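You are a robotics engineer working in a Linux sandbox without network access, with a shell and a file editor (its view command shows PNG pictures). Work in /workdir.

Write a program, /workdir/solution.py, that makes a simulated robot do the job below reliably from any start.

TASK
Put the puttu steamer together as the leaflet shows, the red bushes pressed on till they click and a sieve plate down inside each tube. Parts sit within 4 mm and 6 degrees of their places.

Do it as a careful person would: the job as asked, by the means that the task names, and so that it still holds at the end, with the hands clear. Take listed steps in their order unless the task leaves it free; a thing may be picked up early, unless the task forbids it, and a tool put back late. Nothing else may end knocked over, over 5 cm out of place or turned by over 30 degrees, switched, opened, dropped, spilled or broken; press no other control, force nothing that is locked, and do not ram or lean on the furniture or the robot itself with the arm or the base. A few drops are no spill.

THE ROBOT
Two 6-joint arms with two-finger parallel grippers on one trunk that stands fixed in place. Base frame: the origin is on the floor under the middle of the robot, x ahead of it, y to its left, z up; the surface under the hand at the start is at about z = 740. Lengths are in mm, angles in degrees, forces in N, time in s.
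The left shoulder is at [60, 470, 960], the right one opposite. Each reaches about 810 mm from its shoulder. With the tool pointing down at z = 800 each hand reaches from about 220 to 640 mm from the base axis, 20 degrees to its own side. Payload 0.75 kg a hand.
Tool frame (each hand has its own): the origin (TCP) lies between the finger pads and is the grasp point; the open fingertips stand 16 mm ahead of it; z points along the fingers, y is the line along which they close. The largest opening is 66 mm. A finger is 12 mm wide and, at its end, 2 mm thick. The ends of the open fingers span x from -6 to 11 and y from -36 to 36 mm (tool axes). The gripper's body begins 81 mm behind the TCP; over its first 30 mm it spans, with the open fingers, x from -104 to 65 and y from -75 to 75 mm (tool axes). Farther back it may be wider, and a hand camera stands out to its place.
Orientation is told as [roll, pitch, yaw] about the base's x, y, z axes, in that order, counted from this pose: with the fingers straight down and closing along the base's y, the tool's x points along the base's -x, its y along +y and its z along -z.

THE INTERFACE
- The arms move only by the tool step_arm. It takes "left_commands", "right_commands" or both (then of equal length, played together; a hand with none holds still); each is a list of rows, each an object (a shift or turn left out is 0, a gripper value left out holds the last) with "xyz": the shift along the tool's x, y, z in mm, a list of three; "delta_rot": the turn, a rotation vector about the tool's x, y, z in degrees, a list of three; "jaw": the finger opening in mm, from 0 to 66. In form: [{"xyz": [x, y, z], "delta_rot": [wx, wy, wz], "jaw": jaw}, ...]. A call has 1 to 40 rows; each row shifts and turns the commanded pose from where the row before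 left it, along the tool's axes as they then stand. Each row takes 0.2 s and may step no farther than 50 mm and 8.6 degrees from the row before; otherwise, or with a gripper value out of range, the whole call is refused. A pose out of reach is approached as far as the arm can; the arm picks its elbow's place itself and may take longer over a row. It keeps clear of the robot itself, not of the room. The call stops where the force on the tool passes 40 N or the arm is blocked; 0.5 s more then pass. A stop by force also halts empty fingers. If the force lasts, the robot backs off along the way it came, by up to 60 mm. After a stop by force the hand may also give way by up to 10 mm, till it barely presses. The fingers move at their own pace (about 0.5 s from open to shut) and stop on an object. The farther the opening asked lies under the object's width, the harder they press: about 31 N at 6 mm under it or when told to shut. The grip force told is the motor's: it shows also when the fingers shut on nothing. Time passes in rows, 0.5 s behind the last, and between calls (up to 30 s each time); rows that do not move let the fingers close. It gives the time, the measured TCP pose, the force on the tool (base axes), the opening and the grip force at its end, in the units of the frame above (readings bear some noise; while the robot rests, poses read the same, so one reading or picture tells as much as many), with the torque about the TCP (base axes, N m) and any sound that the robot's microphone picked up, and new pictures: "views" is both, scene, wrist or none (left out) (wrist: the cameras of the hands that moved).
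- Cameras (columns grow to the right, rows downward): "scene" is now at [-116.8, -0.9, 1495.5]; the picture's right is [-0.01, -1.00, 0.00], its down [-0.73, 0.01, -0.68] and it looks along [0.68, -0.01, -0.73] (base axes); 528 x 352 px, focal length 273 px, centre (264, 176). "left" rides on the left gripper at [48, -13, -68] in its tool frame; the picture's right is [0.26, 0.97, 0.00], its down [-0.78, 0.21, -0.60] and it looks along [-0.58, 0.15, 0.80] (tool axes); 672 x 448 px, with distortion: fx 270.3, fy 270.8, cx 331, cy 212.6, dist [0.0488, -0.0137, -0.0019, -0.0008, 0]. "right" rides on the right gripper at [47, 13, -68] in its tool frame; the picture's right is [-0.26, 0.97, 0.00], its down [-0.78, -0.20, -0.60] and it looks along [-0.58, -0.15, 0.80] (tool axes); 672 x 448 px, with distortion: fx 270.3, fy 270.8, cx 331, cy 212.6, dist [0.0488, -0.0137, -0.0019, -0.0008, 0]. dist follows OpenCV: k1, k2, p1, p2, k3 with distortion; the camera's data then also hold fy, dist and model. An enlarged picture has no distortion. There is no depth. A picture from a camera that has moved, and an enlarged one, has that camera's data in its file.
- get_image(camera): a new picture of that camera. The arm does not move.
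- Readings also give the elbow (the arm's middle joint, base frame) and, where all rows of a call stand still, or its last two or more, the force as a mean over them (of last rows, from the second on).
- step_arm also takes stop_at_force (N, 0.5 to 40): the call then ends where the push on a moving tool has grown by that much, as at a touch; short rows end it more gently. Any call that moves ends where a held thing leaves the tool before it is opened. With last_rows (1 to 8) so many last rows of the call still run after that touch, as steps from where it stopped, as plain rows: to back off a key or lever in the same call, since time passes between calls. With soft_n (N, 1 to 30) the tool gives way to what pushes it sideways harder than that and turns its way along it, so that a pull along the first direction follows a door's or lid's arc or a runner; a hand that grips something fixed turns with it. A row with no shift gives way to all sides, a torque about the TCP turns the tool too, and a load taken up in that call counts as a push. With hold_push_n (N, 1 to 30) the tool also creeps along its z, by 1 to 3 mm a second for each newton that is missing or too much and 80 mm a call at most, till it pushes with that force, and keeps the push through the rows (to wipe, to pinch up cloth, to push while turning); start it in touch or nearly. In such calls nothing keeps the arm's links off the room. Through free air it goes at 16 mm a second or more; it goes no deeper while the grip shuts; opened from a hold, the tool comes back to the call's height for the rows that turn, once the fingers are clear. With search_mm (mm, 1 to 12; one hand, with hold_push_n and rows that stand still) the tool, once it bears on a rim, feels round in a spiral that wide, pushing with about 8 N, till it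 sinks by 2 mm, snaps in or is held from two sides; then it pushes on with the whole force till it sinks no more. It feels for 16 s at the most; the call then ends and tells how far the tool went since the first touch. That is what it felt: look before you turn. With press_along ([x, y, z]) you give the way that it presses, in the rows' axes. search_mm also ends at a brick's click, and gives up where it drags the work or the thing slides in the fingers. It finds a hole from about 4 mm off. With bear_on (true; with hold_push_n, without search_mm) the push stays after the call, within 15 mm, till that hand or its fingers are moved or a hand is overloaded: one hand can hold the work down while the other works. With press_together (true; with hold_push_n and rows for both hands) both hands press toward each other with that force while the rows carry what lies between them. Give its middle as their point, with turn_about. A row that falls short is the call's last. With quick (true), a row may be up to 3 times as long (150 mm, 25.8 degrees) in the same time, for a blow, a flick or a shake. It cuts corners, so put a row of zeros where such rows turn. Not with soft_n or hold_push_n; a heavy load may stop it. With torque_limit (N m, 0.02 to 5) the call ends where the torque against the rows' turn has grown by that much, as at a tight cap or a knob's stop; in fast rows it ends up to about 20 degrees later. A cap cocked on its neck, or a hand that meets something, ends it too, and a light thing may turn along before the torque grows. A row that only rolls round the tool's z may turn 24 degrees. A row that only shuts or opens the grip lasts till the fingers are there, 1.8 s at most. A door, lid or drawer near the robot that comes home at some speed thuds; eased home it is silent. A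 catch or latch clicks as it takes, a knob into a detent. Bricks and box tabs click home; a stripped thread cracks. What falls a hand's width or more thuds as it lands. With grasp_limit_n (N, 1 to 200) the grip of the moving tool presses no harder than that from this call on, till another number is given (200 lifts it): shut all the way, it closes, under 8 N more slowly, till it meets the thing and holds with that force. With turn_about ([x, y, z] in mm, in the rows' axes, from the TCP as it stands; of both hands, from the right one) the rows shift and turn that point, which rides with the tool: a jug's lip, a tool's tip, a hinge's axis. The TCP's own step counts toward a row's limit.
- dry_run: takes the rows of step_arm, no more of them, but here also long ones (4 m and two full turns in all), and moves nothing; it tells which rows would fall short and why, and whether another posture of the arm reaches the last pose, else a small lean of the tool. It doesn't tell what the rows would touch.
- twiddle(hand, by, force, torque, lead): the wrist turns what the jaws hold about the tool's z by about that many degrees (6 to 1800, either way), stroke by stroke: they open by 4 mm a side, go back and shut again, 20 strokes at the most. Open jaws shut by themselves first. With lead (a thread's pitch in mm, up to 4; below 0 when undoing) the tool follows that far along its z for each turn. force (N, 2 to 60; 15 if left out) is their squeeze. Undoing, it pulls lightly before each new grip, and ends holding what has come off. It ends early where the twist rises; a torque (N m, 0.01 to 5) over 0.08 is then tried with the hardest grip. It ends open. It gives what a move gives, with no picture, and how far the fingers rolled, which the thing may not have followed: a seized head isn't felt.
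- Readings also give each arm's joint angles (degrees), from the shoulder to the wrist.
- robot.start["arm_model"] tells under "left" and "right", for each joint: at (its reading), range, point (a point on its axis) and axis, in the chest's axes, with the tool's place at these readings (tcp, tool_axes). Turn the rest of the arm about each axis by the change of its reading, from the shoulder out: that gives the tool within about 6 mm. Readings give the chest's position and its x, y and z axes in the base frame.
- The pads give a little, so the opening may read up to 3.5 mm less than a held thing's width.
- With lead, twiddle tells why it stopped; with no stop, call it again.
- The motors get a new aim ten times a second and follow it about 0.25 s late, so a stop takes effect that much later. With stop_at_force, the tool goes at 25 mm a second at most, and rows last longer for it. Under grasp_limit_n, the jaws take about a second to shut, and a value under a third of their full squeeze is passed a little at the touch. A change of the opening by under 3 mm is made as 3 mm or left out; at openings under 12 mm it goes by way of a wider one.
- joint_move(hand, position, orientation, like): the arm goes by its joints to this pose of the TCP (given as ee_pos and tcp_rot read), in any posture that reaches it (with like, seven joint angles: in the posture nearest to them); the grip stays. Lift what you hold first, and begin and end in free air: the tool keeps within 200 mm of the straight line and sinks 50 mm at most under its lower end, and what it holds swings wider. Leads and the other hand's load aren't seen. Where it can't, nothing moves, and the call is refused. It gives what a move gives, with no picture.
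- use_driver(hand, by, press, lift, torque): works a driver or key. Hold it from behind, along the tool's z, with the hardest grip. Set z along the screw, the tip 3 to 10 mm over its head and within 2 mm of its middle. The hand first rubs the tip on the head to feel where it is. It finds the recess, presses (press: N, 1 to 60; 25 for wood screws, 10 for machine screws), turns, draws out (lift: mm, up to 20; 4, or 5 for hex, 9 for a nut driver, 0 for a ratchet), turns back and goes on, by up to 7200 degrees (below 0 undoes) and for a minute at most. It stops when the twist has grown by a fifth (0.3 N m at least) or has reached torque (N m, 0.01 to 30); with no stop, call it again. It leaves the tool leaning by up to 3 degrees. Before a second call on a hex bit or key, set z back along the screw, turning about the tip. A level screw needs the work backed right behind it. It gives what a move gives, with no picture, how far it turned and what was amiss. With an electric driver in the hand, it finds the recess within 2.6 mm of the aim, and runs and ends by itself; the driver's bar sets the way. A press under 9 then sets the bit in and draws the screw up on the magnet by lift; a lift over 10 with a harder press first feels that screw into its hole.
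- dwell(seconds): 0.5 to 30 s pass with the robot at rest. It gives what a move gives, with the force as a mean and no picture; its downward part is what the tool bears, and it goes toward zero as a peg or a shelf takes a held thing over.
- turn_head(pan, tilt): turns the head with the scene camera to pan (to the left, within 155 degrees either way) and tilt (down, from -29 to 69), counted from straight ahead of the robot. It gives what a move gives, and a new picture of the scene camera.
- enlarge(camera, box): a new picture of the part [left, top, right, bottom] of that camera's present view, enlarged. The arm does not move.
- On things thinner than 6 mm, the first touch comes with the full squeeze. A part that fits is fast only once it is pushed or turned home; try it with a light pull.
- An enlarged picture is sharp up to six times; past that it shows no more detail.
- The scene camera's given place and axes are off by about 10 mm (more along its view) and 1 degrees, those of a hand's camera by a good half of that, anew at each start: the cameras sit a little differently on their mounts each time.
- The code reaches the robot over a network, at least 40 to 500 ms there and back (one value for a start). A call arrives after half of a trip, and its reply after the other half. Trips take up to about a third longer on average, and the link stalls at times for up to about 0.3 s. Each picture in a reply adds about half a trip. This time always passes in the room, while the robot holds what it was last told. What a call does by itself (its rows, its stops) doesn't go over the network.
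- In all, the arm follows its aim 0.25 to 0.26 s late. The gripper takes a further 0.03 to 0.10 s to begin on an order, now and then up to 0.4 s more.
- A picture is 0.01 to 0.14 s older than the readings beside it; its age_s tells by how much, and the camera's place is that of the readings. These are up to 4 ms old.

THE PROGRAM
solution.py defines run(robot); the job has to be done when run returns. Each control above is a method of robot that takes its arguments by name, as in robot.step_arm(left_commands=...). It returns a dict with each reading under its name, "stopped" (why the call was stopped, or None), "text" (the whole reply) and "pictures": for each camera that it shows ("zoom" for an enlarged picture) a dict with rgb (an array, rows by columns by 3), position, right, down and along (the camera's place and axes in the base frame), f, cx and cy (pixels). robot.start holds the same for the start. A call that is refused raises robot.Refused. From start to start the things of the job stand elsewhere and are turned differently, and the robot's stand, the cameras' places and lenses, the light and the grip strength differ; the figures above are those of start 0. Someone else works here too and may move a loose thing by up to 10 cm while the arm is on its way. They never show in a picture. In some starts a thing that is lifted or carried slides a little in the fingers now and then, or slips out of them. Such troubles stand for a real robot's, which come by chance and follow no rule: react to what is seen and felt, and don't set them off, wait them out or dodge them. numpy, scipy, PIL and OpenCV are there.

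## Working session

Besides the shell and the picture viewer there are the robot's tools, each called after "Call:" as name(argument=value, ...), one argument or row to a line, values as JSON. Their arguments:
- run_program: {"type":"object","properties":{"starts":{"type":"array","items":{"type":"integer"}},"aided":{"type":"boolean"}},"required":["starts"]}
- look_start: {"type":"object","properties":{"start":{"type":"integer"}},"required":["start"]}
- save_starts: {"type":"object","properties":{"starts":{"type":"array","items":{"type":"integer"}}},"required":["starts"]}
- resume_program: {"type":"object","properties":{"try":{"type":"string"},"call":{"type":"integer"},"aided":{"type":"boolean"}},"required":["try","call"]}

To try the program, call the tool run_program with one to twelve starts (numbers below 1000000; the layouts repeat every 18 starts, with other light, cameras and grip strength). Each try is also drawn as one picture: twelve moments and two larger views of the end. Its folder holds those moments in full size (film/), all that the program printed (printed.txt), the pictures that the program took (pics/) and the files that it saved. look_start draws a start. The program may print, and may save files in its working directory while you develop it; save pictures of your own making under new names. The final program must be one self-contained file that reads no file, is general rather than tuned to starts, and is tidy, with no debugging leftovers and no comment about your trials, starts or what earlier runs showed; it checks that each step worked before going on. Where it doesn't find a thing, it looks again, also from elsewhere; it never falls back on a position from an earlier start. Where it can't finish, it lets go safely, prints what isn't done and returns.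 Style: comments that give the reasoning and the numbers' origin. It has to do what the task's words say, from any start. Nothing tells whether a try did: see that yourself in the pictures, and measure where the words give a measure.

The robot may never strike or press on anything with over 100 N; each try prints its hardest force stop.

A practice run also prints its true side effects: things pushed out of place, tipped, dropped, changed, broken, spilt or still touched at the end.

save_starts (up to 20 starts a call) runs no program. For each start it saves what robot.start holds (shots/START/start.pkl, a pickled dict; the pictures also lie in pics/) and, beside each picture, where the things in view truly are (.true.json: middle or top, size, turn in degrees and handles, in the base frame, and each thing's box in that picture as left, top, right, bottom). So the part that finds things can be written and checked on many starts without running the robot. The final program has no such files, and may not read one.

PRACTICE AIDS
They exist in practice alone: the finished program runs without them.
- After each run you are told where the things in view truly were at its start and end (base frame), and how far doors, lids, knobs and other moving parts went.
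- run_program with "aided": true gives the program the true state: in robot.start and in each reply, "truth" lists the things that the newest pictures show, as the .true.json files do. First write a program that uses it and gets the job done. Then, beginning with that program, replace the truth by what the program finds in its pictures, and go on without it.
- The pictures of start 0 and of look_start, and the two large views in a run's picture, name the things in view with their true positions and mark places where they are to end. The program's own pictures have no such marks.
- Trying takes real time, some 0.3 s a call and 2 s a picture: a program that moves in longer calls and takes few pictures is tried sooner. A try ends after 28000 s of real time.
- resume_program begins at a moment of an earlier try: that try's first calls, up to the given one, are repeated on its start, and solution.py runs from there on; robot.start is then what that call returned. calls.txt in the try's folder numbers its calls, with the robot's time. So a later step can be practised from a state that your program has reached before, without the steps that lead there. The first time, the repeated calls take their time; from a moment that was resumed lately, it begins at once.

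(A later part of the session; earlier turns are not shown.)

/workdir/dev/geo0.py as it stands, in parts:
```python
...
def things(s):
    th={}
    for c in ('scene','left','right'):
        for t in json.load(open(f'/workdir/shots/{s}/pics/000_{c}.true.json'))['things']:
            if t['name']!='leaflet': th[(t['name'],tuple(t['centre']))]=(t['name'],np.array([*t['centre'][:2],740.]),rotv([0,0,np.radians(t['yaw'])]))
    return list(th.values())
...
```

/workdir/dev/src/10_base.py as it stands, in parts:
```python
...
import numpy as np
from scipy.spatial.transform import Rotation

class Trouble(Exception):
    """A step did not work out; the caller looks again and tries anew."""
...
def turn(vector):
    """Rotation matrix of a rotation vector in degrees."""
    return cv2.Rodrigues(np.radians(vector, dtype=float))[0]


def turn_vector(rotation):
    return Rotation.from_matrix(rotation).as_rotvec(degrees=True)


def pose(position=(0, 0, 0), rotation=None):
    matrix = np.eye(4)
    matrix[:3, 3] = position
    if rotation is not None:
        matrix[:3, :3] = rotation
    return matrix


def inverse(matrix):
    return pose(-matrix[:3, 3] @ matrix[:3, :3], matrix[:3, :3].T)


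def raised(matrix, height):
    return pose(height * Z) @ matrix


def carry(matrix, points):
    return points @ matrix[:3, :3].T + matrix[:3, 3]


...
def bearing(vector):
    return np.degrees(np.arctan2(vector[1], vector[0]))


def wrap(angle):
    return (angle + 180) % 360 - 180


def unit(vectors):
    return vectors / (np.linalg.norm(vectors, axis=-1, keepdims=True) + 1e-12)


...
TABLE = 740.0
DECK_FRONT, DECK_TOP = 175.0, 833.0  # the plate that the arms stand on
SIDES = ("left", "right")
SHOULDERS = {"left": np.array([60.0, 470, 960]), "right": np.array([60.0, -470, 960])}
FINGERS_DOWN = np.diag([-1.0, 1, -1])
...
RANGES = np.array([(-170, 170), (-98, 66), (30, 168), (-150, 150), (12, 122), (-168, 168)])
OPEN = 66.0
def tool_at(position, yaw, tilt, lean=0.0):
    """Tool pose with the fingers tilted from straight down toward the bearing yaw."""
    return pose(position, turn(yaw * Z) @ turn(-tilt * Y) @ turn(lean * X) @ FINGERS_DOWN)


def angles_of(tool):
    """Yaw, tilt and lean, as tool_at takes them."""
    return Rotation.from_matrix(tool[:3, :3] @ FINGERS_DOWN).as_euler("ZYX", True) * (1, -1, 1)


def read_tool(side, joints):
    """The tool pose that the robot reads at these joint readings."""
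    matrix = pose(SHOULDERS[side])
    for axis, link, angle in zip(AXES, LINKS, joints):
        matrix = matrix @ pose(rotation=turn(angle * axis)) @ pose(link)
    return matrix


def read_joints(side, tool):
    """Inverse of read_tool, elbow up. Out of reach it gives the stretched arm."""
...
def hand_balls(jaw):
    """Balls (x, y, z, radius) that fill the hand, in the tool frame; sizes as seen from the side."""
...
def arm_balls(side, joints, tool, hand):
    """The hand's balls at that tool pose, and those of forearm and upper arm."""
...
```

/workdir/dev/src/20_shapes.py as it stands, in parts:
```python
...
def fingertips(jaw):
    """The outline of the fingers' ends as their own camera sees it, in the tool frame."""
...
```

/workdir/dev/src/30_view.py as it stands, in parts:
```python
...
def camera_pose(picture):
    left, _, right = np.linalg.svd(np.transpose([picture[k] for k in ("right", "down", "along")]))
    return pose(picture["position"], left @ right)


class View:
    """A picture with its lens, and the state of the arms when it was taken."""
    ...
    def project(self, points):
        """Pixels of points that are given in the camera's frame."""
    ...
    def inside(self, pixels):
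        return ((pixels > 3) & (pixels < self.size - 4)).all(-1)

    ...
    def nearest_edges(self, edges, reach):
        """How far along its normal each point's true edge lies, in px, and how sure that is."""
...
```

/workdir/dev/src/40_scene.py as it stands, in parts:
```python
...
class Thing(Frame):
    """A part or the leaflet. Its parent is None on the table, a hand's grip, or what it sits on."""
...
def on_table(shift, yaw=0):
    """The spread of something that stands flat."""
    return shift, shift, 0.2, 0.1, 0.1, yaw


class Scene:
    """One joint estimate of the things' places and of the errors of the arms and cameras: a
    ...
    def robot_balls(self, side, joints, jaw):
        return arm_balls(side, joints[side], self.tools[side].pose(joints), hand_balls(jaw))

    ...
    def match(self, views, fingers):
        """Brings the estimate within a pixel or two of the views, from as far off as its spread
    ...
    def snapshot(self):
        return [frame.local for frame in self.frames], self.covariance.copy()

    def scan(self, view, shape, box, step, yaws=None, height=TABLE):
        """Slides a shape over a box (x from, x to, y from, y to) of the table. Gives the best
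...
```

```bash
cd /workdir/dev/src && cat > 50_plan.py <<'E'
# ------------------------------------------------------------------------------- keeping clear

class Obstacles:
    """All that one arm has to keep off, as upright hollow cylinders, boxes and balls."""

    def __init__(self, scene, joints, jaws, side, without=()):
        rings = [(pose((*shoulder[:2], 0)), 0, 70, DECK_TOP, 990) for shoulder in SHOULDERS.values()]
        # (pose, low corner, high corner): the deck, the table, and the wall to the right.
        boxes = [(np.eye(4), (-400, -650, DECK_TOP - 60), (DECK_FRONT, 650, DECK_TOP)),
                 (np.eye(4), (0, -2000, 0), (2000, 2000, TABLE)),
                 (np.eye(4), (0, -2000, 0), (2000, -650, 2000))]
        for thing in scene.things:
            if thing in without:
                continue
            place = thing.pose(joints)
            rings += [(place @ pose((*at, 0)), *sizes) for at, *sizes in thing.shape.bulk]
            if thing.shape is LEAFLET:
                board = place @ pose(rotation=turn(bearing(BOARD_TOP[::-2]) * Y))
                half, length = BOARD_WIDTH / 2 + 5, np.linalg.norm(BOARD_TOP)
                boxes += [(board, (-5, -half, 0), (60, half, length + 5)),
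                          (place, (BOARD_TOP[0] / 2, -half, 0), (BOARD_DEPTH, half, BOARD_TOP[2] / 2))]
        self.ring_frames, self.box_frames = (np.array([inverse(one[0]) for one in group])
                                             for group in (rings, boxes))
        inner, outer, low, high = np.transpose([ring[1:] for ring in rings])
        inner = np.where(inner > 0, inner, -outer)
        self.ring_low, self.ring_high = np.c_[inner, low][:, None], np.c_[outer, high][:, None]
        self.box_low, self.box_high = (np.array([box[n] for box in boxes])[:, None] for n in (1, 2))
        other = other_side(side)
        self.other_arm = scene.robot_balls(other, joints, jaws[other])

    def gaps(self, balls):
        """The gap between the balls and each obstacle: the deck's first, the other arm's last."""
        in_rings, in_boxes = (balls[:, :3] @ frames[:, :3, :3].transpose(0, 2, 1) + frames[:, None, :3, 3]
                              for frames in (self.ring_frames, self.box_frames))
        in_rings = np.dstack([np.hypot(in_rings[..., 0], in_rings[..., 1]), in_rings[..., 2]])
        gaps = []
        for points, low, high in ((in_boxes, self.box_low, self.box_high),
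                                  (in_rings, self.ring_low, self.ring_high)):
            beyond = np.maximum(low - points, points - high)
            distance = np.linalg.norm(np.maximum(beyond, 0), axis=2) + np.minimum(beyond.max(2), 0)
            gaps.append((distance - balls[:, 3]).min(1))
        between = cdist(balls[:, :3], self.other_arm[:, :3]) - balls[:, 3:] - self.other_arm[:, 3]
        return np.r_[gaps[0], gaps[1], between.min() - 20]  # the robot wants room between its arms


def other_side(side):
    return SIDES[side == "left"]


def outline_balls(shape):
    """Small balls on the outside of a part, in its own frame."""
    return np.array([(*(at + outer * turn(angle * Z)[:2, 0]), height, 1)
                     for at, _, outer, low, high in shape.bulk
                     for angle in np.linspace(0, 360, int(6 + outer / 3), False)
                     for height in np.linspace(low, high, int(2 + (high - low) / 50))])


class Planner:
    """Finds the ways of one arm, with the given opening and load, among the obstacles."""

    def __init__(self, arm, obstacles, jaw, load=None):
        self.arm, self.obstacles = arm, obstacles
        self.hand = hand_balls(jaw) if load is None else np.vstack([hand_balls(jaw), load])

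    def gaps(self, tool, slack=0):
        """The gaps at a tool pose, or None if the joints would pass their ranges plus slack."""
        joints = self.arm.joints_for(tool)
        if not (np.abs(joints - RANGES.mean(1)) < np.ptp(RANGES, axis=1) / 2 + slack).all():
            return None
        side = self.arm.side
        gaps = self.obstacles.gaps(arm_balls(side, joints, tool, self.hand)[:-8])
        if gaps[0] < 60:
            # The robot itself keeps some 15 mm off its deck, and goes by its readings for that.
            as_read = arm_balls(side, joints, read_tool(side, joints), self.hand)[:-8]
            gaps[0] = min(gaps[0], self.obstacles.gaps(as_read)[0] - 12)
        return gaps

    def clear(self, tool, margin, slack=0):
        gaps = self.gaps(tool, slack)
        return gaps is not None and (gaps >= margin).all()

    def polar(self, tool):
        """Reach, bearing, height and the tool's angles, about the shoulder. Straight lines in
        these terms are the arm's natural arcs, and keep a held part upright."""
        offset = tool[:3, 3] - SHOULDERS[self.arm.side]
        yaw, tilt, lean = angles_of(tool)
        return np.array([np.hypot(*offset[:2]), bearing(offset), tool[2, 3],
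                         wrap(yaw - bearing(offset)), tilt, lean])

    def leg(self, start, end):
        """Tool poses from start to end, both polar, at most 28 mm and 7 degrees apart."""
        reach, swing, rise, yaw, tilt, lean = end - start
        length = np.linalg.norm([reach, np.radians(swing) * max(start[0], end[0]), rise])
        count = int(max(length / 28, np.linalg.norm([swing + yaw, tilt, lean]) / 7)) + 1
        shoulder = SHOULDERS[self.arm.side] * (1, 1, 0)
        return [tool_at(shoulder + turn(swing * Z) @ (reach, 0, height), swing + yaw, tilt, lean)
                for reach, swing, height, yaw, tilt, lean in np.linspace(start, end, count + 1)[1:]]

    def way(self, start, goal, margin):
        """Tool poses that lead from start to goal with margin, or as much as the ends have."""
        ends = [self.gaps(start, slack=180), self.gaps(goal, slack=5)]
        if ends[1] is None:
            raise Trouble(f"the {self.arm.side} arm cannot reach that pose")
        margins = np.minimum(margin, np.min(ends, axis=0) - 1)
        first, last = self.polar(start), self.polar(goal)
        for stops in self.detours(first, last):
            stops = [first, *stops, last]
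            tools = [tool for a, b in zip(stops, stops[1:]) for tool in self.leg(a, b)]
            # Every fourth pose first: most ways that fail, fail over a stretch.
            if all(self.clear(tool, margins, slack=8) for n in (2, 0, 1, 3) for tool in tools[n::4]):
                return tools
        raise Trouble(f"no free way for the {self.arm.side} arm")

    @staticmethod
    def detours(first, last):
        yield []
        low = min(first[2], last[2])
        for height, nearer in product(np.arange(low + 30, 1230, 35), (0, 50, 120)):
            yield [np.r_[end[0] - nearer * (end[0] > 400), end[1], max(end[2], height), end[3:]]
                   for end in (first, last)]
        random = np.random.default_rng(0)
        for _ in range(300):
            yield [first + share * (last - first) + random.normal((-20, 0, 70, 0, 0, 0),
                                                                  (70, 12, 60, 15, 0, 0))
                   for share in np.sort(random.uniform(-0.2, 1.2, 2)).clip(0, 1)]


E
cat > 60_arm.py <<'E'
# -------------------------------------------------------------------------------------- moving

class Arm:
    """Moves one arm. Its methods take and give true poses, as the scene has them calibrated."""

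    SAG = 8 * Z  # the soft joints come to rest 4 to 20 mm under the command

    def __init__(self, body, side):
        self.body, self.side, self.scene = body, side, body.scene
        self.grip = self.scene.grips[side]
        self.aim = None  # the commanded pose in the robot's own terms, where it is known
        self.held = None

    def tool(self, joints=None):
        joints = self.body.joints[self.side] if joints is None else joints
        return self.scene.tools[self.side].pose({self.side: joints})

    def joints_for(self, tool):
        """The joint readings at which the tool truly has this pose."""
        joints = wanted = read_joints(self.side, tool)
        for _ in range(3):
            joints = joints + wanted - read_joints(self.side, self.tool(joints))
        return joints

    def planner(self, jaw=None, without=()):
        """A planner for the arm as it is now, with what it holds."""
        body, load = self.body, None
        if self.held:
            load = outline_balls(self.held.shape)
            load[:, :3] = carry(self.in_hand(), load[:, :3])
        obstacles = Obstacles(self.scene, body.joints, body.jaws, self.side, [self.held, *without])
        return Planner(self, obstacles, body.jaws[self.side] if jaw is None else jaw, load)

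    def in_hand(self):
        return self.grip.local @ self.held.local

    def play(self, rows, **options):
        for first in range(0, len(rows), 40):
            reply = self.body.call(self.body.robot.step_arm,
                                   **{f"{self.side}_commands": rows[first:first + 40]}, **options)
            if reply["stopped"]:
                self.aim = None
                raise Trouble(f"the {self.side} arm stopped: {reply['stopped']}")
        return reply

    def anchor(self):
        """Rows count from the commanded pose, which no reading tells; a joint move sets it."""
        joints = self.body.joints[self.side]
        self.aim = raised(read_tool(self.side, joints), self.SAG[2])
        angles = Rotation.from_matrix(self.aim[:3, :3] @ FINGERS_DOWN).as_euler("xyz", True)
        self.body.call(self.body.robot.joint_move, hand=self.side, position=self.aim[:3, 3].tolist(),
                       orientation=angles.tolist(), like=np.insert(joints, 2, 0).tolist())

    def command(self, tools, **options):
        """Commands the tool through these poses."""
        if self.aim is None:
            self.anchor()
        rows = []
        for tool in tools:
            aim = read_tool(self.side, self.joints_for(tool))
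            move = inverse(self.aim) @ aim
            shift, spin = move[:3, 3], turn_vector(move[:3, :3])
            count = int(max(np.linalg.norm(shift) / 32, np.linalg.norm(spin) / 8.4)) + 1
            rows += [{"xyz": (shift @ turn(spin * n / count) / count).tolist(),
                      "delta_rot": (spin / count).tolist()} for n in range(count)]
            self.aim = aim
        return self.play(rows, **options)

    def travel(self, goal, margin=30):
        tools = self.planner().way(self.tool(), goal, margin)
        self.command([pose(self.SAG) @ tool for tool in tools])

    def set_jaw(self, opening, **options):
        self.play([{"jaw": float(opening)}], **options)

    def park(self):
        """High beside the table, out of the head camera's view and of the other arm's way."""
        goal = tool_at((250, 0.96 * SHOULDERS[self.side][1], 1130), 0, 0)
        if np.linalg.norm(self.tool()[:3, 3] - goal[:3, 3]) > 60:
            self.travel(goal, margin=50)

    def viewpoint(self, target, distance, swing, tilt):
        """The tool pose from which the hand camera has target just beyond the fingertips."""
        tool = tool_at(0 * Z, bearing(target - SHOULDERS[self.side]) + swing, tilt)
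        seen = carry(tool @ self.scene.cameras[self.side].local, distance * unit(Z - 0.3 * Y))
        return pose(target - seen) @ tool


class Body:
    """The robot's latest readings, its arms and its cameras."""

    def __init__(self, robot):
        self.robot = robot
        self.note(robot.start)
        # Table and parts fill the head camera's picture from this tilt.
        reply = self.call(robot.turn_head, pan=0, tilt=45)
        pictures = {**robot.start["pictures"], **reply["pictures"]}
        self.scene = Scene(camera_pose(pictures["scene"]), {
            side: inverse(self.read_pose(robot.start, side)) @ camera_pose(pictures[side])
            for side in SIDES})
        self.lenses = {name: View(picture, name, self.joints, self.jaws)
                       for name, picture in pictures.items()}
        self.arms = {side: Arm(self, side) for side in SIDES}

    @staticmethod
    def read_pose(reply, side):
        rotation = Rotation.from_euler("xyz", reply[f"{side}_tcp_rot"], degrees=True).as_matrix()
        return pose(reply[f"{side}_ee_pos"], rotation @ FINGERS_DOWN)

    def note(self, reply):
        self.joints = {side: read_joints(side, self.read_pose(reply, side)) for side in SIDES}
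        self.jaws = {side: reply[f"{side}_gripper_width"] for side in SIDES}

    def call(self, control, **arguments):
        try:
            reply = control(**arguments)
        except self.robot.Refused as refusal:
            raise Trouble(f"the robot refused: {refusal}") from refusal
        self.note(reply)
        return reply

    def box_around(self, camera, points):
        """The part of a camera's picture that shows these points, at most sixfold enlarged."""
        lens = self.lenses[camera]
        pixels = lens.project(carry(inverse(self.scene.cameras[camera].pose(self.joints)), points))
        half = lens.size / 2 * np.clip((np.ptp(pixels, axis=0) / lens.size).max(), 1 / 6, 1)
        middle = np.clip((pixels.min(0) + pixels.max(0)) / 2, half, lens.size - half)
        return [*(middle - half).tolist(), *(middle + half).tolist()]

    def look(self, **wishes):
        """Views by camera name: of the given points, enlarged, or the whole picture for None."""
        self.call(self.robot.dwell, seconds=0.5)
        before = self.joints
        pictures = {camera: self.robot.get_image(camera=camera)["pictures"][camera] if points is None
                    else self.robot.enlarge(camera=camera,
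                                            box=self.box_around(camera, points))["pictures"]["zoom"]
                    for camera, points in wishes.items()}
        # The arms creep for seconds after a move, so each picture gets readings in between.
        self.call(self.robot.dwell, seconds=0.5)
        shares = np.arange(1, len(pictures) + 1) / (len(pictures) + 3)
        return [View(picture, camera, {side: before[side] + share * (self.joints[side] - before[side])
                                       for side in SIDES}, self.jaws)
                for (camera, picture), share in zip(pictures.items(), shares)]

    def table_view(self):
        """The head camera's picture, pieced together from fourfold enlargements of the table."""
        lens = self.lenses["scene"]
        corners = np.array(list(product(TABLE_BOX[:2], TABLE_BOX[2:], [TABLE])) + [(650, 0, 1000)])
        pixels = lens.project(carry(inverse(self.scene.cameras["scene"].pose()), corners))
        width, height = (lens.size // 4).tolist()
        top = int(np.clip(pixels[:, 1].min(), 0, height))
        rows = min(int(np.ptp(pixels[:, 1]) / height) + 1, 3)
        tiles = [[self.robot.enlarge(camera="scene", box=[u, v, u + width, v + height])["pictures"]["zoom"]
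                  for u in range(0, 4 * width, width)] for v in range(top, top + rows * height, height)]
        whole = np.vstack([np.hstack([tile["rgb"] for tile in row]) for row in tiles])
        return View({**tiles[0][0], "rgb": whole}, "scene", self.joints, self.jaws)


E
cat > 70_survey.py <<'E'
# ---------------------------------------------------------------------------- finding the parts

TABLE_BOX = (190, 800, -620, 680)  # what either arm can reach of the table
KIT = ((POT, 1), (LID, 1), (BUSH, 3), (TUBE, 3), (CAP, 3), (SIEVE, 3))
SURE = 0.5  # the share of its visible edges that a thing has to show to count as there


def radius_of(shape):
    return max(outer for _, _, outer, _, _ in shape.bulk)


def is_free(scene, shape, position, joints):
    """Whether that shape could stand there, among the things that are known to be on the table."""
    for thing in scene.things:
        offset = carry(inverse(thing.pose(joints)), position)
        if thing.shape is LEAFLET:
            # Its drawings look like parts that stand behind it.
            if offset[0] > -15 and abs(offset[1]) < BOARD_WIDTH / 2 + 15:
                return False
        elif thing.parent is None and np.hypot(*offset[:2]) < 0.9 * (
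                radius_of(thing.shape) + radius_of(shape)):
            return False
    return True


def detect(scene, view, shape, box):
    """Places in the box where the view shows that shape on the table, the likeliest first."""
    step = 4 if view.camera == "scene" else 2.5  # in either about 2 px, the edge maps' leeway
    round_shape = shape._replace(patches=[patch for patch in shape.patches if patch[0].at == MIDDLE])
    for share, place in scene.scan(view, round_shape, box, step, yaws=[0])[:30]:
        x, y = place[:2, 3]
        if share > 0.6 * SURE and is_free(scene, shape, place[:3, 3], view.joints):
            yield from scene.scan(view, shape, (x - 6, x + 6, y - 6, y + 6), 1)[:1]


def survey(body):
    """Finds leaflet and parts with the head camera."""
    scene = body.scene
    for arm in body.arms.values():
        arm.park()
    overview, = body.look(scene=None)
    _, place = scene.scan(overview, LEAFLET, (450, 830, -400, 600), 8)[0]
    Thing(scene, LEAFLET, place, on_table(30, yaw=5))
    view = body.table_view()
    for shape, count in KIT:
        for share, place in sorted(detect(scene, view, shape, TABLE_BOX), key=lambda one: -one[0]):
            if is_free(scene, shape, place[:3, 3], view.joints):
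                print(shape.name, round(share, 2), place[:2, 3].round())
                if share > SURE and len(scene.of(shape)) < count:
                    Thing(scene, shape, place, on_table(30, yaw=5 * (shape is LID)))
    return view


def calibration_poses(arm, count):
    """Poses from which the hand camera has several parts in sight, with the joints as far apart
    as may be, so that the error of each can be told from the others'."""
    parts = np.array([thing.pose()[:3, 3] + 30 * Z for thing in arm.scene.things
                      if thing.shape is not LEAFLET])
    planner, lens, options = arm.planner(), arm.body.lenses[arm.side], []
    for target, distance, swing, tilt in product(parts, (240, 380), (-110, -50, 0, 50, 110),
                                                 (-30, -5, 25)):
        tool = arm.viewpoint(target, distance, swing, tilt)
        seen = carry(inverse(tool @ arm.scene.cameras[arm.side].local), parts)
        pixels = lens.project(seen)
        # The fingers fill the lower half of the picture, and far parts tell little.
        sights = (lens.inside(pixels) & (pixels[:, 1] < lens.centre[1]) & (seen[:, 2] > 0)
                  & (np.linalg.norm(seen, axis=1) < 520)).sum()
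        if sights >= 3 and planner.clear(tool, 55, slack=-8):  # the arm may yet be 40 mm off
            options.append((sights, tool, arm.joints_for(tool) * (3, 2, 2, 1.5, 1.5, 0.7)))
    chosen = [max(options, key=lambda option: option[0])]
    while len(chosen) < count:
        chosen.append(max(options, key=lambda option: min(option[0], 6) ** 0.5 * min(
            np.linalg.norm(option[2] - other[2]) for other in chosen)))
    return [tool for _, tool, _ in chosen]


def calibrate(body, table_view):
    scene, views = body.scene, [table_view]
    start = scene.snapshot()
    scene.fit(views, search=False)
    for side, arm in body.arms.items():
        arm.set_jaw(OPEN)
        for tool in calibration_poses(arm, 10):
            arm.travel(tool, margin=50)
            views += body.look(**{side: None})
            scene.fit(views[-1:], fingers=True)
        arm.park()
    # The first views were weighed while the estimate was still far off; weigh all once more.
    return scene.fit(views, search=False, fingers=True, since=start)


E
cat > 90_run.py <<'E'
def run(robot):
    body = Body(robot)
    view = survey(body)
    calibrate(body, view)
E
sed -i 's/^from scipy.spatial.transform import Rotation/from scipy.spatial.distance import cdist\nfrom scipy.spatial.transform import Rotation/' 10_base.py
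cd .. && cat > rec.py <<'E'


# ---- dev recorder
import pickle as _pk, time as _time
np.set_printoptions(precision=2,suppress=True,linewidth=200)
_LOG=[]; _R=None
class _Proxy:
    def __init__(s,r): s.r=r; s.start=r.start; s.Refused=r.Refused; s.n=0; s.truth=[]; s.t=0; s.f=open('replies.txt','w')
    def __getattr__(s,name):
        def f(**k):
            s.n+=1; r=getattr(s.r,name)(**k); s.t=r.get('time_s',s.t)
            if r.get('truth'): s.truth=r['truth']; _LOG.append(('truth',s.n,r['truth']))
            import re
            for l in r['text'].split('\n'):
                if name not in('enlarge','get_image') and l and not re.match(r"(time_s|left_|right_|chest|head pan|left joints|right joints)",l): print(f'   [{s.n}] >>',l[:300])
            if 'left_ee_pos' in r: s.f.write(f"{s.n} {name} t={s.t} "+' '.join(f"{h[0]}:{r[h+'_ee_pos']} F{r[h+'_wrist_force']} w{r[h+'_gripper_width']} g{r[h+'_grip_force']}" for h in SIDES)+'\n'); s.f.flush()
            return r
        return f
_init=View.__init__
def _vinit(s,picture,*a):
    _init(s,picture,*a); s.n=_R.n if _R else 0
    s.png=cv2.imencode('.png',picture['rgb'],[cv2.IMWRITE_PNG_COMPRESSION,1])[1].tobytes(); s.meta={k:v for k,v in picture.items() if k!='rgb'}
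View.__init__=_vinit
def _dump_view(v): return dict(png=v.png,meta=v.meta,camera=v.camera,joints=v.joints,jaws=v.jaws,n=v.n)
def _dump_scene(s):
    ix={id(f):i for i,f in enumerate(s.frames)}
    return dict(frames=[(ix.get(id(f.parent)),f.local,f.shape.name if isinstance(f,Thing) else None,f in s.things) for f in s.frames],cov=s.covariance.astype(np.float64).copy())
_fit=Scene.fit; _NF=[0]
def _sfit(s,views,search=True,fingers=False,since=None,**k):
    before=_dump_scene(s); t=_time.process_time(); out=_fit(s,views,search,fingers,since,**k)
    if _R:
        _NF[0]+=1; _pk.dump(dict(before=before,after=_dump_scene(s),views=[_dump_view(v) for v in views],args=(search,fingers,since),n=_R.n,truth=_R.truth),open(f'fit{_NF[0]:03d}.pkl','wb'))
        if _VERB: print(f'  fit{_NF[0]} n={_R.n} cpu={_time.process_time()-t:.1f}',' '.join(f"{getattr(getattr(f,'shape',0),'name','tip')}:{c[1]/c[0]:.2f}/{c[0]:.0f}" for f,c in out.items()))
    return out
Scene.fit=_sfit; _VERB=True
_run=run
def run(robot):
    global _R
    _R=_Proxy(robot); t=_time.process_time()
    try: _run(_R)
    finally: _pk.dump(_LOG,open('log.pkl','wb')); print('cpu',round(_time.process_time()-t),'calls',_R.n)
E
cat > build.sh <<'E'
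#!/bin/bash
# build.sh [dev] : joins the modules into solution.py
cd /workdir/dev; cat src/*.py > ../solution.py
if [ "$1" = dev ]; then cat rec.py >> ../solution.py; fi
python3 -c "import ast;ast.parse(open('/workdir/solution.py').read())"
E
chmod +x build.sh && ./build.sh dev && cat > off.py <<'E'
"""offline tools: load recorded fits, draw overlays"""
import glob,pickle,sys,os
exec(''.join(open(f).read() for f in sorted(glob.glob('/workdir/dev/src/*.py'))))
np.set_printoptions(precision=2,suppress=True,linewidth=200)
SH={s.name:s for s in(POT,LID,BUSH,TUBE,SIEVE,CAP,LEAFLET)}
TN={'steamer pot':'pot','nozzle lid':'lid','rubber bush':'bush','puttu tube':'tube','sieve plate':'sieve','vented cap':'cap','leaflet':'leaflet'}
def mkview(d):
    rgb=cv2.imdecode(np.frombuffer(d['png'],np.uint8),1); v=View({**d['meta'],'rgb':rgb},d['camera'],d['joints'],d['jaws']); v.rgb=rgb; v.n=d['n']; return v
def mkscene(d):
    s=Scene(np.eye(4),{h:np.eye(4) for h in SIDES})
    for p,l,name,live in d['frames'][len(s.frames):]:
        t=Thing(s,SH[name],l,np.zeros(6))
        if not live: s.things.remove(t)
    for f,(p,l,name,live) in zip(s.frames,d['frames']): f.parent=None if p is None else s.frames[p]; f.local=l
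    s.covariance=d['cov'].copy(); return s
def rundir(r): return r if '/' in str(r) else glob.glob(f'/workdir/runs/*{r}')[-1]
def load(r,n,when='before'):
    d=pickle.load(open(f'{rundir(r)}/fit{n:03d}.pkl','rb')); return mkscene(d[when]),[mkview(v) for v in d['views']],d
def nfits(r): return len(glob.glob(rundir(r)+'/fit*.pkl'))
def overlay(s,v,k=1,fingers=False,crop=None):
    img=cv2.resize((255*(v.rgb[:,:,::-1]/255.)**0.75).astype(np.uint8),None,fx=k,fy=k,interpolation=cv2.INTER_CUBIC)
    for _,f,e,_ in s.sights([v],fingers) if s else ():
        o,w=v.nearest_edges(e,2)
        for p,a,b in zip(e.pixel,o,w): cv2.circle(img,tuple(np.round(((p+0.5)*k-0.5)*16).astype(int).tolist()),12,(0,255,0) if b>.4 and abs(a)<1 else (255,0,255),-1,cv2.LINE_AA,4)
    return img if crop is None else img[int(crop[1]*k):int(crop[3]*k),int(crop[0]*k):int(crop[2]*k)]
def sheet(ims,cols=3,w=None,out='/workdir/pics/a.png'):
    w=w or ims[0].shape[1]; h=int(w*ims[0].shape[0]/ims[0].shape[1]); ims=[cv2.resize(i,(w,h),interpolation=cv2.INTER_AREA) for i in ims]
    while len(ims)%cols: ims.append(ims[0]*0)
    cv2.imwrite(out,np.vstack([np.hstack(ims[k:k+cols]) for k in range(0,len(ims),cols)]))
def truth0(r):
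    T={}
    for e in pickle.load(open(rundir(r)+'/log.pkl','rb')):
        if e[0]=='truth':
            for t in e[2]: T.setdefault((TN.get(t['name']),tuple(t['centre'])),t)
    return T
def cs(c): return ' '.join(f"{getattr(getattr(f,'shape',0),'name','tip')}:{c[1]/c[0]:.2f}/{c[0]:.0f}" for f,c in c.items())
E
```

```text
(no output)
```

Call:
run_program(
  starts=[0],
  aided=true,
)

```text
start 0: the program ran to its end; ended at 148 s after 104 calls; force stops 0; side effects: none; picture: runs/017_start0/film.png
truly, at the start (base frame, mm): steamer pot middle [428.0, -15.0, 780.0], turned -97.0 degrees; nozzle lid middle [437.0, 246.0, 762.0], turned -6.0 degrees; puttu tube middle [633.0, -431.0, 803.0], turned -139.0 degrees; sieve plate middle [602.0, -107.0, 797.0], turned -65.0 degrees; vented cap middle [423.0, -475.0, 760.0], turned -76.0 degrees; puttu tube middle [489.0, -278.0, 803.0], turned 39.0 degrees; sieve plate middle [398.0, -309.0, 797.0], turned 66.0 degrees; vented cap middle [434.0, -184.0, 760.0], turned -171.0 degrees; puttu tube middle [308.0, -447.0, 803.0], turned -180.0 degrees; sieve plate middle [260.0, -289.0, 797.0], turned 99.0 degrees; vented cap middle [251.0, -45.0, 760.0], turned 167.0 degrees; rubber bush middle [230.0, 175.0, 747.0], turned -178.0 degrees; rubber bush middle [265.0, 52.0, 747.0], turned 95.0 degrees; rubber bush middle [267.0, 408.0, 747.0], turned 168.0 degrees; leaflet middle [667.0, 292.0, 873.0], turned -85.0 degrees
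truly, at the end (base frame, mm): steamer pot middle [428.0, -15.0, 780.0], turned -97.0 degrees; nozzle lid middle [437.0, 246.0, 762.0], turned -6.0 degrees; puttu tube middle [633.0, -431.0, 803.0], turned -139.0 degrees; sieve plate middle [602.0, -107.0, 797.0], turned -65.0 degrees; vented cap middle [423.0, -475.0, 760.0], turned -76.0 degrees; puttu tube middle [489.0, -278.0, 803.0], turned 39.0 degrees; sieve plate middle [398.0, -309.0, 797.0], turned 66.0 degrees; vented cap middle [434.0, -184.0, 760.0], turned -171.0 degrees; puttu tube middle [308.0, -447.0, 803.0], turned -180.0 degrees; sieve plate middle [260.0, -289.0, 797.0], turned 99.0 degrees; vented cap middle [251.0, -45.0, 760.0], turned 167.0 degrees; rubber bush middle [230.0, 175.0, 747.0], turned -178.0 degrees; rubber bush middle [265.0, 52.0, 747.0], turned 95.0 degrees; rubber bush middle [267.0, 408.0, 747.0], turned 168.0 degrees
f reach, approached as far as the arm can: row 1 (row 1: the arm would meet the robot's body; short by 32.0 mm and 1.0 degrees)
  fit15 n=76 cpu=0.1 pot:0.67/54 tube:0.45/60 tube:0.51/49 tube:0.43/68 cap:0.85/39 cap:0.78/33 sieve:1.00/16 sieve:1.00/19 tip:0.17/60
   [77] >> right hand out of reach, approached as far as the arm can: row 6 (row 6: joint 5 at its end (1 is at the shoulder); short by 10.0 mm and 3.0 degrees)
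  fit16 n=80 cpu=0.1 tube:0.65/26 tube:0.55/76 cap:0.77/43 tip:0.15/60
   [81] >> right hand out of reach, approached as far as the arm can: row 1 (row 1: joint 5 at its end (1 is at the shoulder); short by 14.0 mm and 7.0 degrees)
   [82] >> right hand out of reach, approached as far as the arm can: row 3 (row 3: joint 5 at its end (1 is at the shoulder); short by 2.0 mm and 3.0 degrees)
  fit17 n=85 cpu=0.1 tube:0.66/29 tube:0.51/76 cap:0.77/39 sieve:1.00/19 tip:0.17/60
   [86] >> right hand out of reach, approached as far as the arm can: row 4 (row 4: joint 5 at its end (1 is at the shoulder); short by 9.0 mm and 8.0 degrees)
   [87] >> right hand out of reach, approached as far as the arm can: row 4 (row 4: joint 5 at its end (1 is at the shoulder); short by 9.0 mm and 7.0 degrees)
  fit18 n=90 cpu=0.1 tube:0.72/54 tube:0.54/74 cap:0.85/40 sieve:1.00/18 tip:0.17/60
   [91] >> right hand out of reach, approached as far as the arm can: row 1 (row 1: joint 5 at its end (1 is at the shoulder); short by 13.0 mm and 6.0 degrees)
  fit19 n=95 cpu=0.1 tube:0.53/56 tube:0.55/76 cap:0.81/43 sieve:1.00/20 tip:0.15/60
   [96] >> right hand out of reach, approached as far as the arm can: row 5 (row 5: joint 5 at its end (1 is at the shoulder); short by 6.0 mm and 3.0 degrees)
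  fit20 n=99 cpu=0.1 tube:0.91/11 tube:0.53/74 cap:0.74/35 sieve:1.00/19 sieve:1.00/14 tip:0.22/60
   [100] >> right hand out of reach, approached as far as the arm can: row 1 (row 1: joint 5 at its end (1 is at the shoulder); short by 30.0 mm and 7.0 degrees)
  fit21 n=103 cpu=0.1 tube:1.00/10 tube:0.51/74 cap:0.78/27 sieve:1.00/19 sieve:1.00/13 tip:0.23/60
   [104] >> right hand out of reach, approached as far as the arm can: row 1 (row 1: joint 5 at its end (1 is at the shoulder); short by 27.0 mm and 6.0 degrees)
  fit22 n=104 cpu=1.1 leaflet:0.63/334 pot:0.69/1376 lid:0.92/738 bush:0.70/713 bush:0.73/197 tube:0.56/883 tube:0.53/609 tube:0.55/1047 cap:0.86/460 cap:0.76/449 cap:0.89/296 sieve:0.99/136 sieve:1.00/242 sieve:1.00/147 tip:0.13/600 tip:0.21/600
cpu 12 calls 104
```

```bash
cd /workdir; ls; ls dev dev/src; wc -l dev/src/*.py; cat dev/build.sh
```

```text
dev
pics
runs
shots
solution.py
start0
dev:
G.pkl
base.py
build.sh
cams0.pkl
cams3.pkl
cams6.pkl
deck.py
fing.py
fing2.py
fr.py
fr2.py
geo0.py
geo1.py
geo2.py
grip.py
k1.py
kin0.py
mont.py
off.py
pnp.py
rec.py
show.py
src
vis0.py
x

dev/src:
10_base.py
20_shapes.py
30_view.py
40_scene.py
50_plan.py
60_arm.py
70_survey.py
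90_run.py
  148 dev/src/10_base.py
  138 dev/src/20_shapes.py
  124 dev/src/30_view.py
  250 dev/src/40_scene.py
  127 dev/src/50_plan.py
  158 dev/src/60_arm.py
   91 dev/src/70_survey.py
    4 dev/src/90_run.py
 1040 total
#!/bin/bash
# build.sh [dev] : joins the modules into solution.py
cd /workdir/dev; cat src/*.py > ../solution.py
if [ "$1" = dev ]; then cat rec.py >> ../solution.py; fi
python3 -c "import ast;ast.parse(open('/workdir/solution.py').read())"
```

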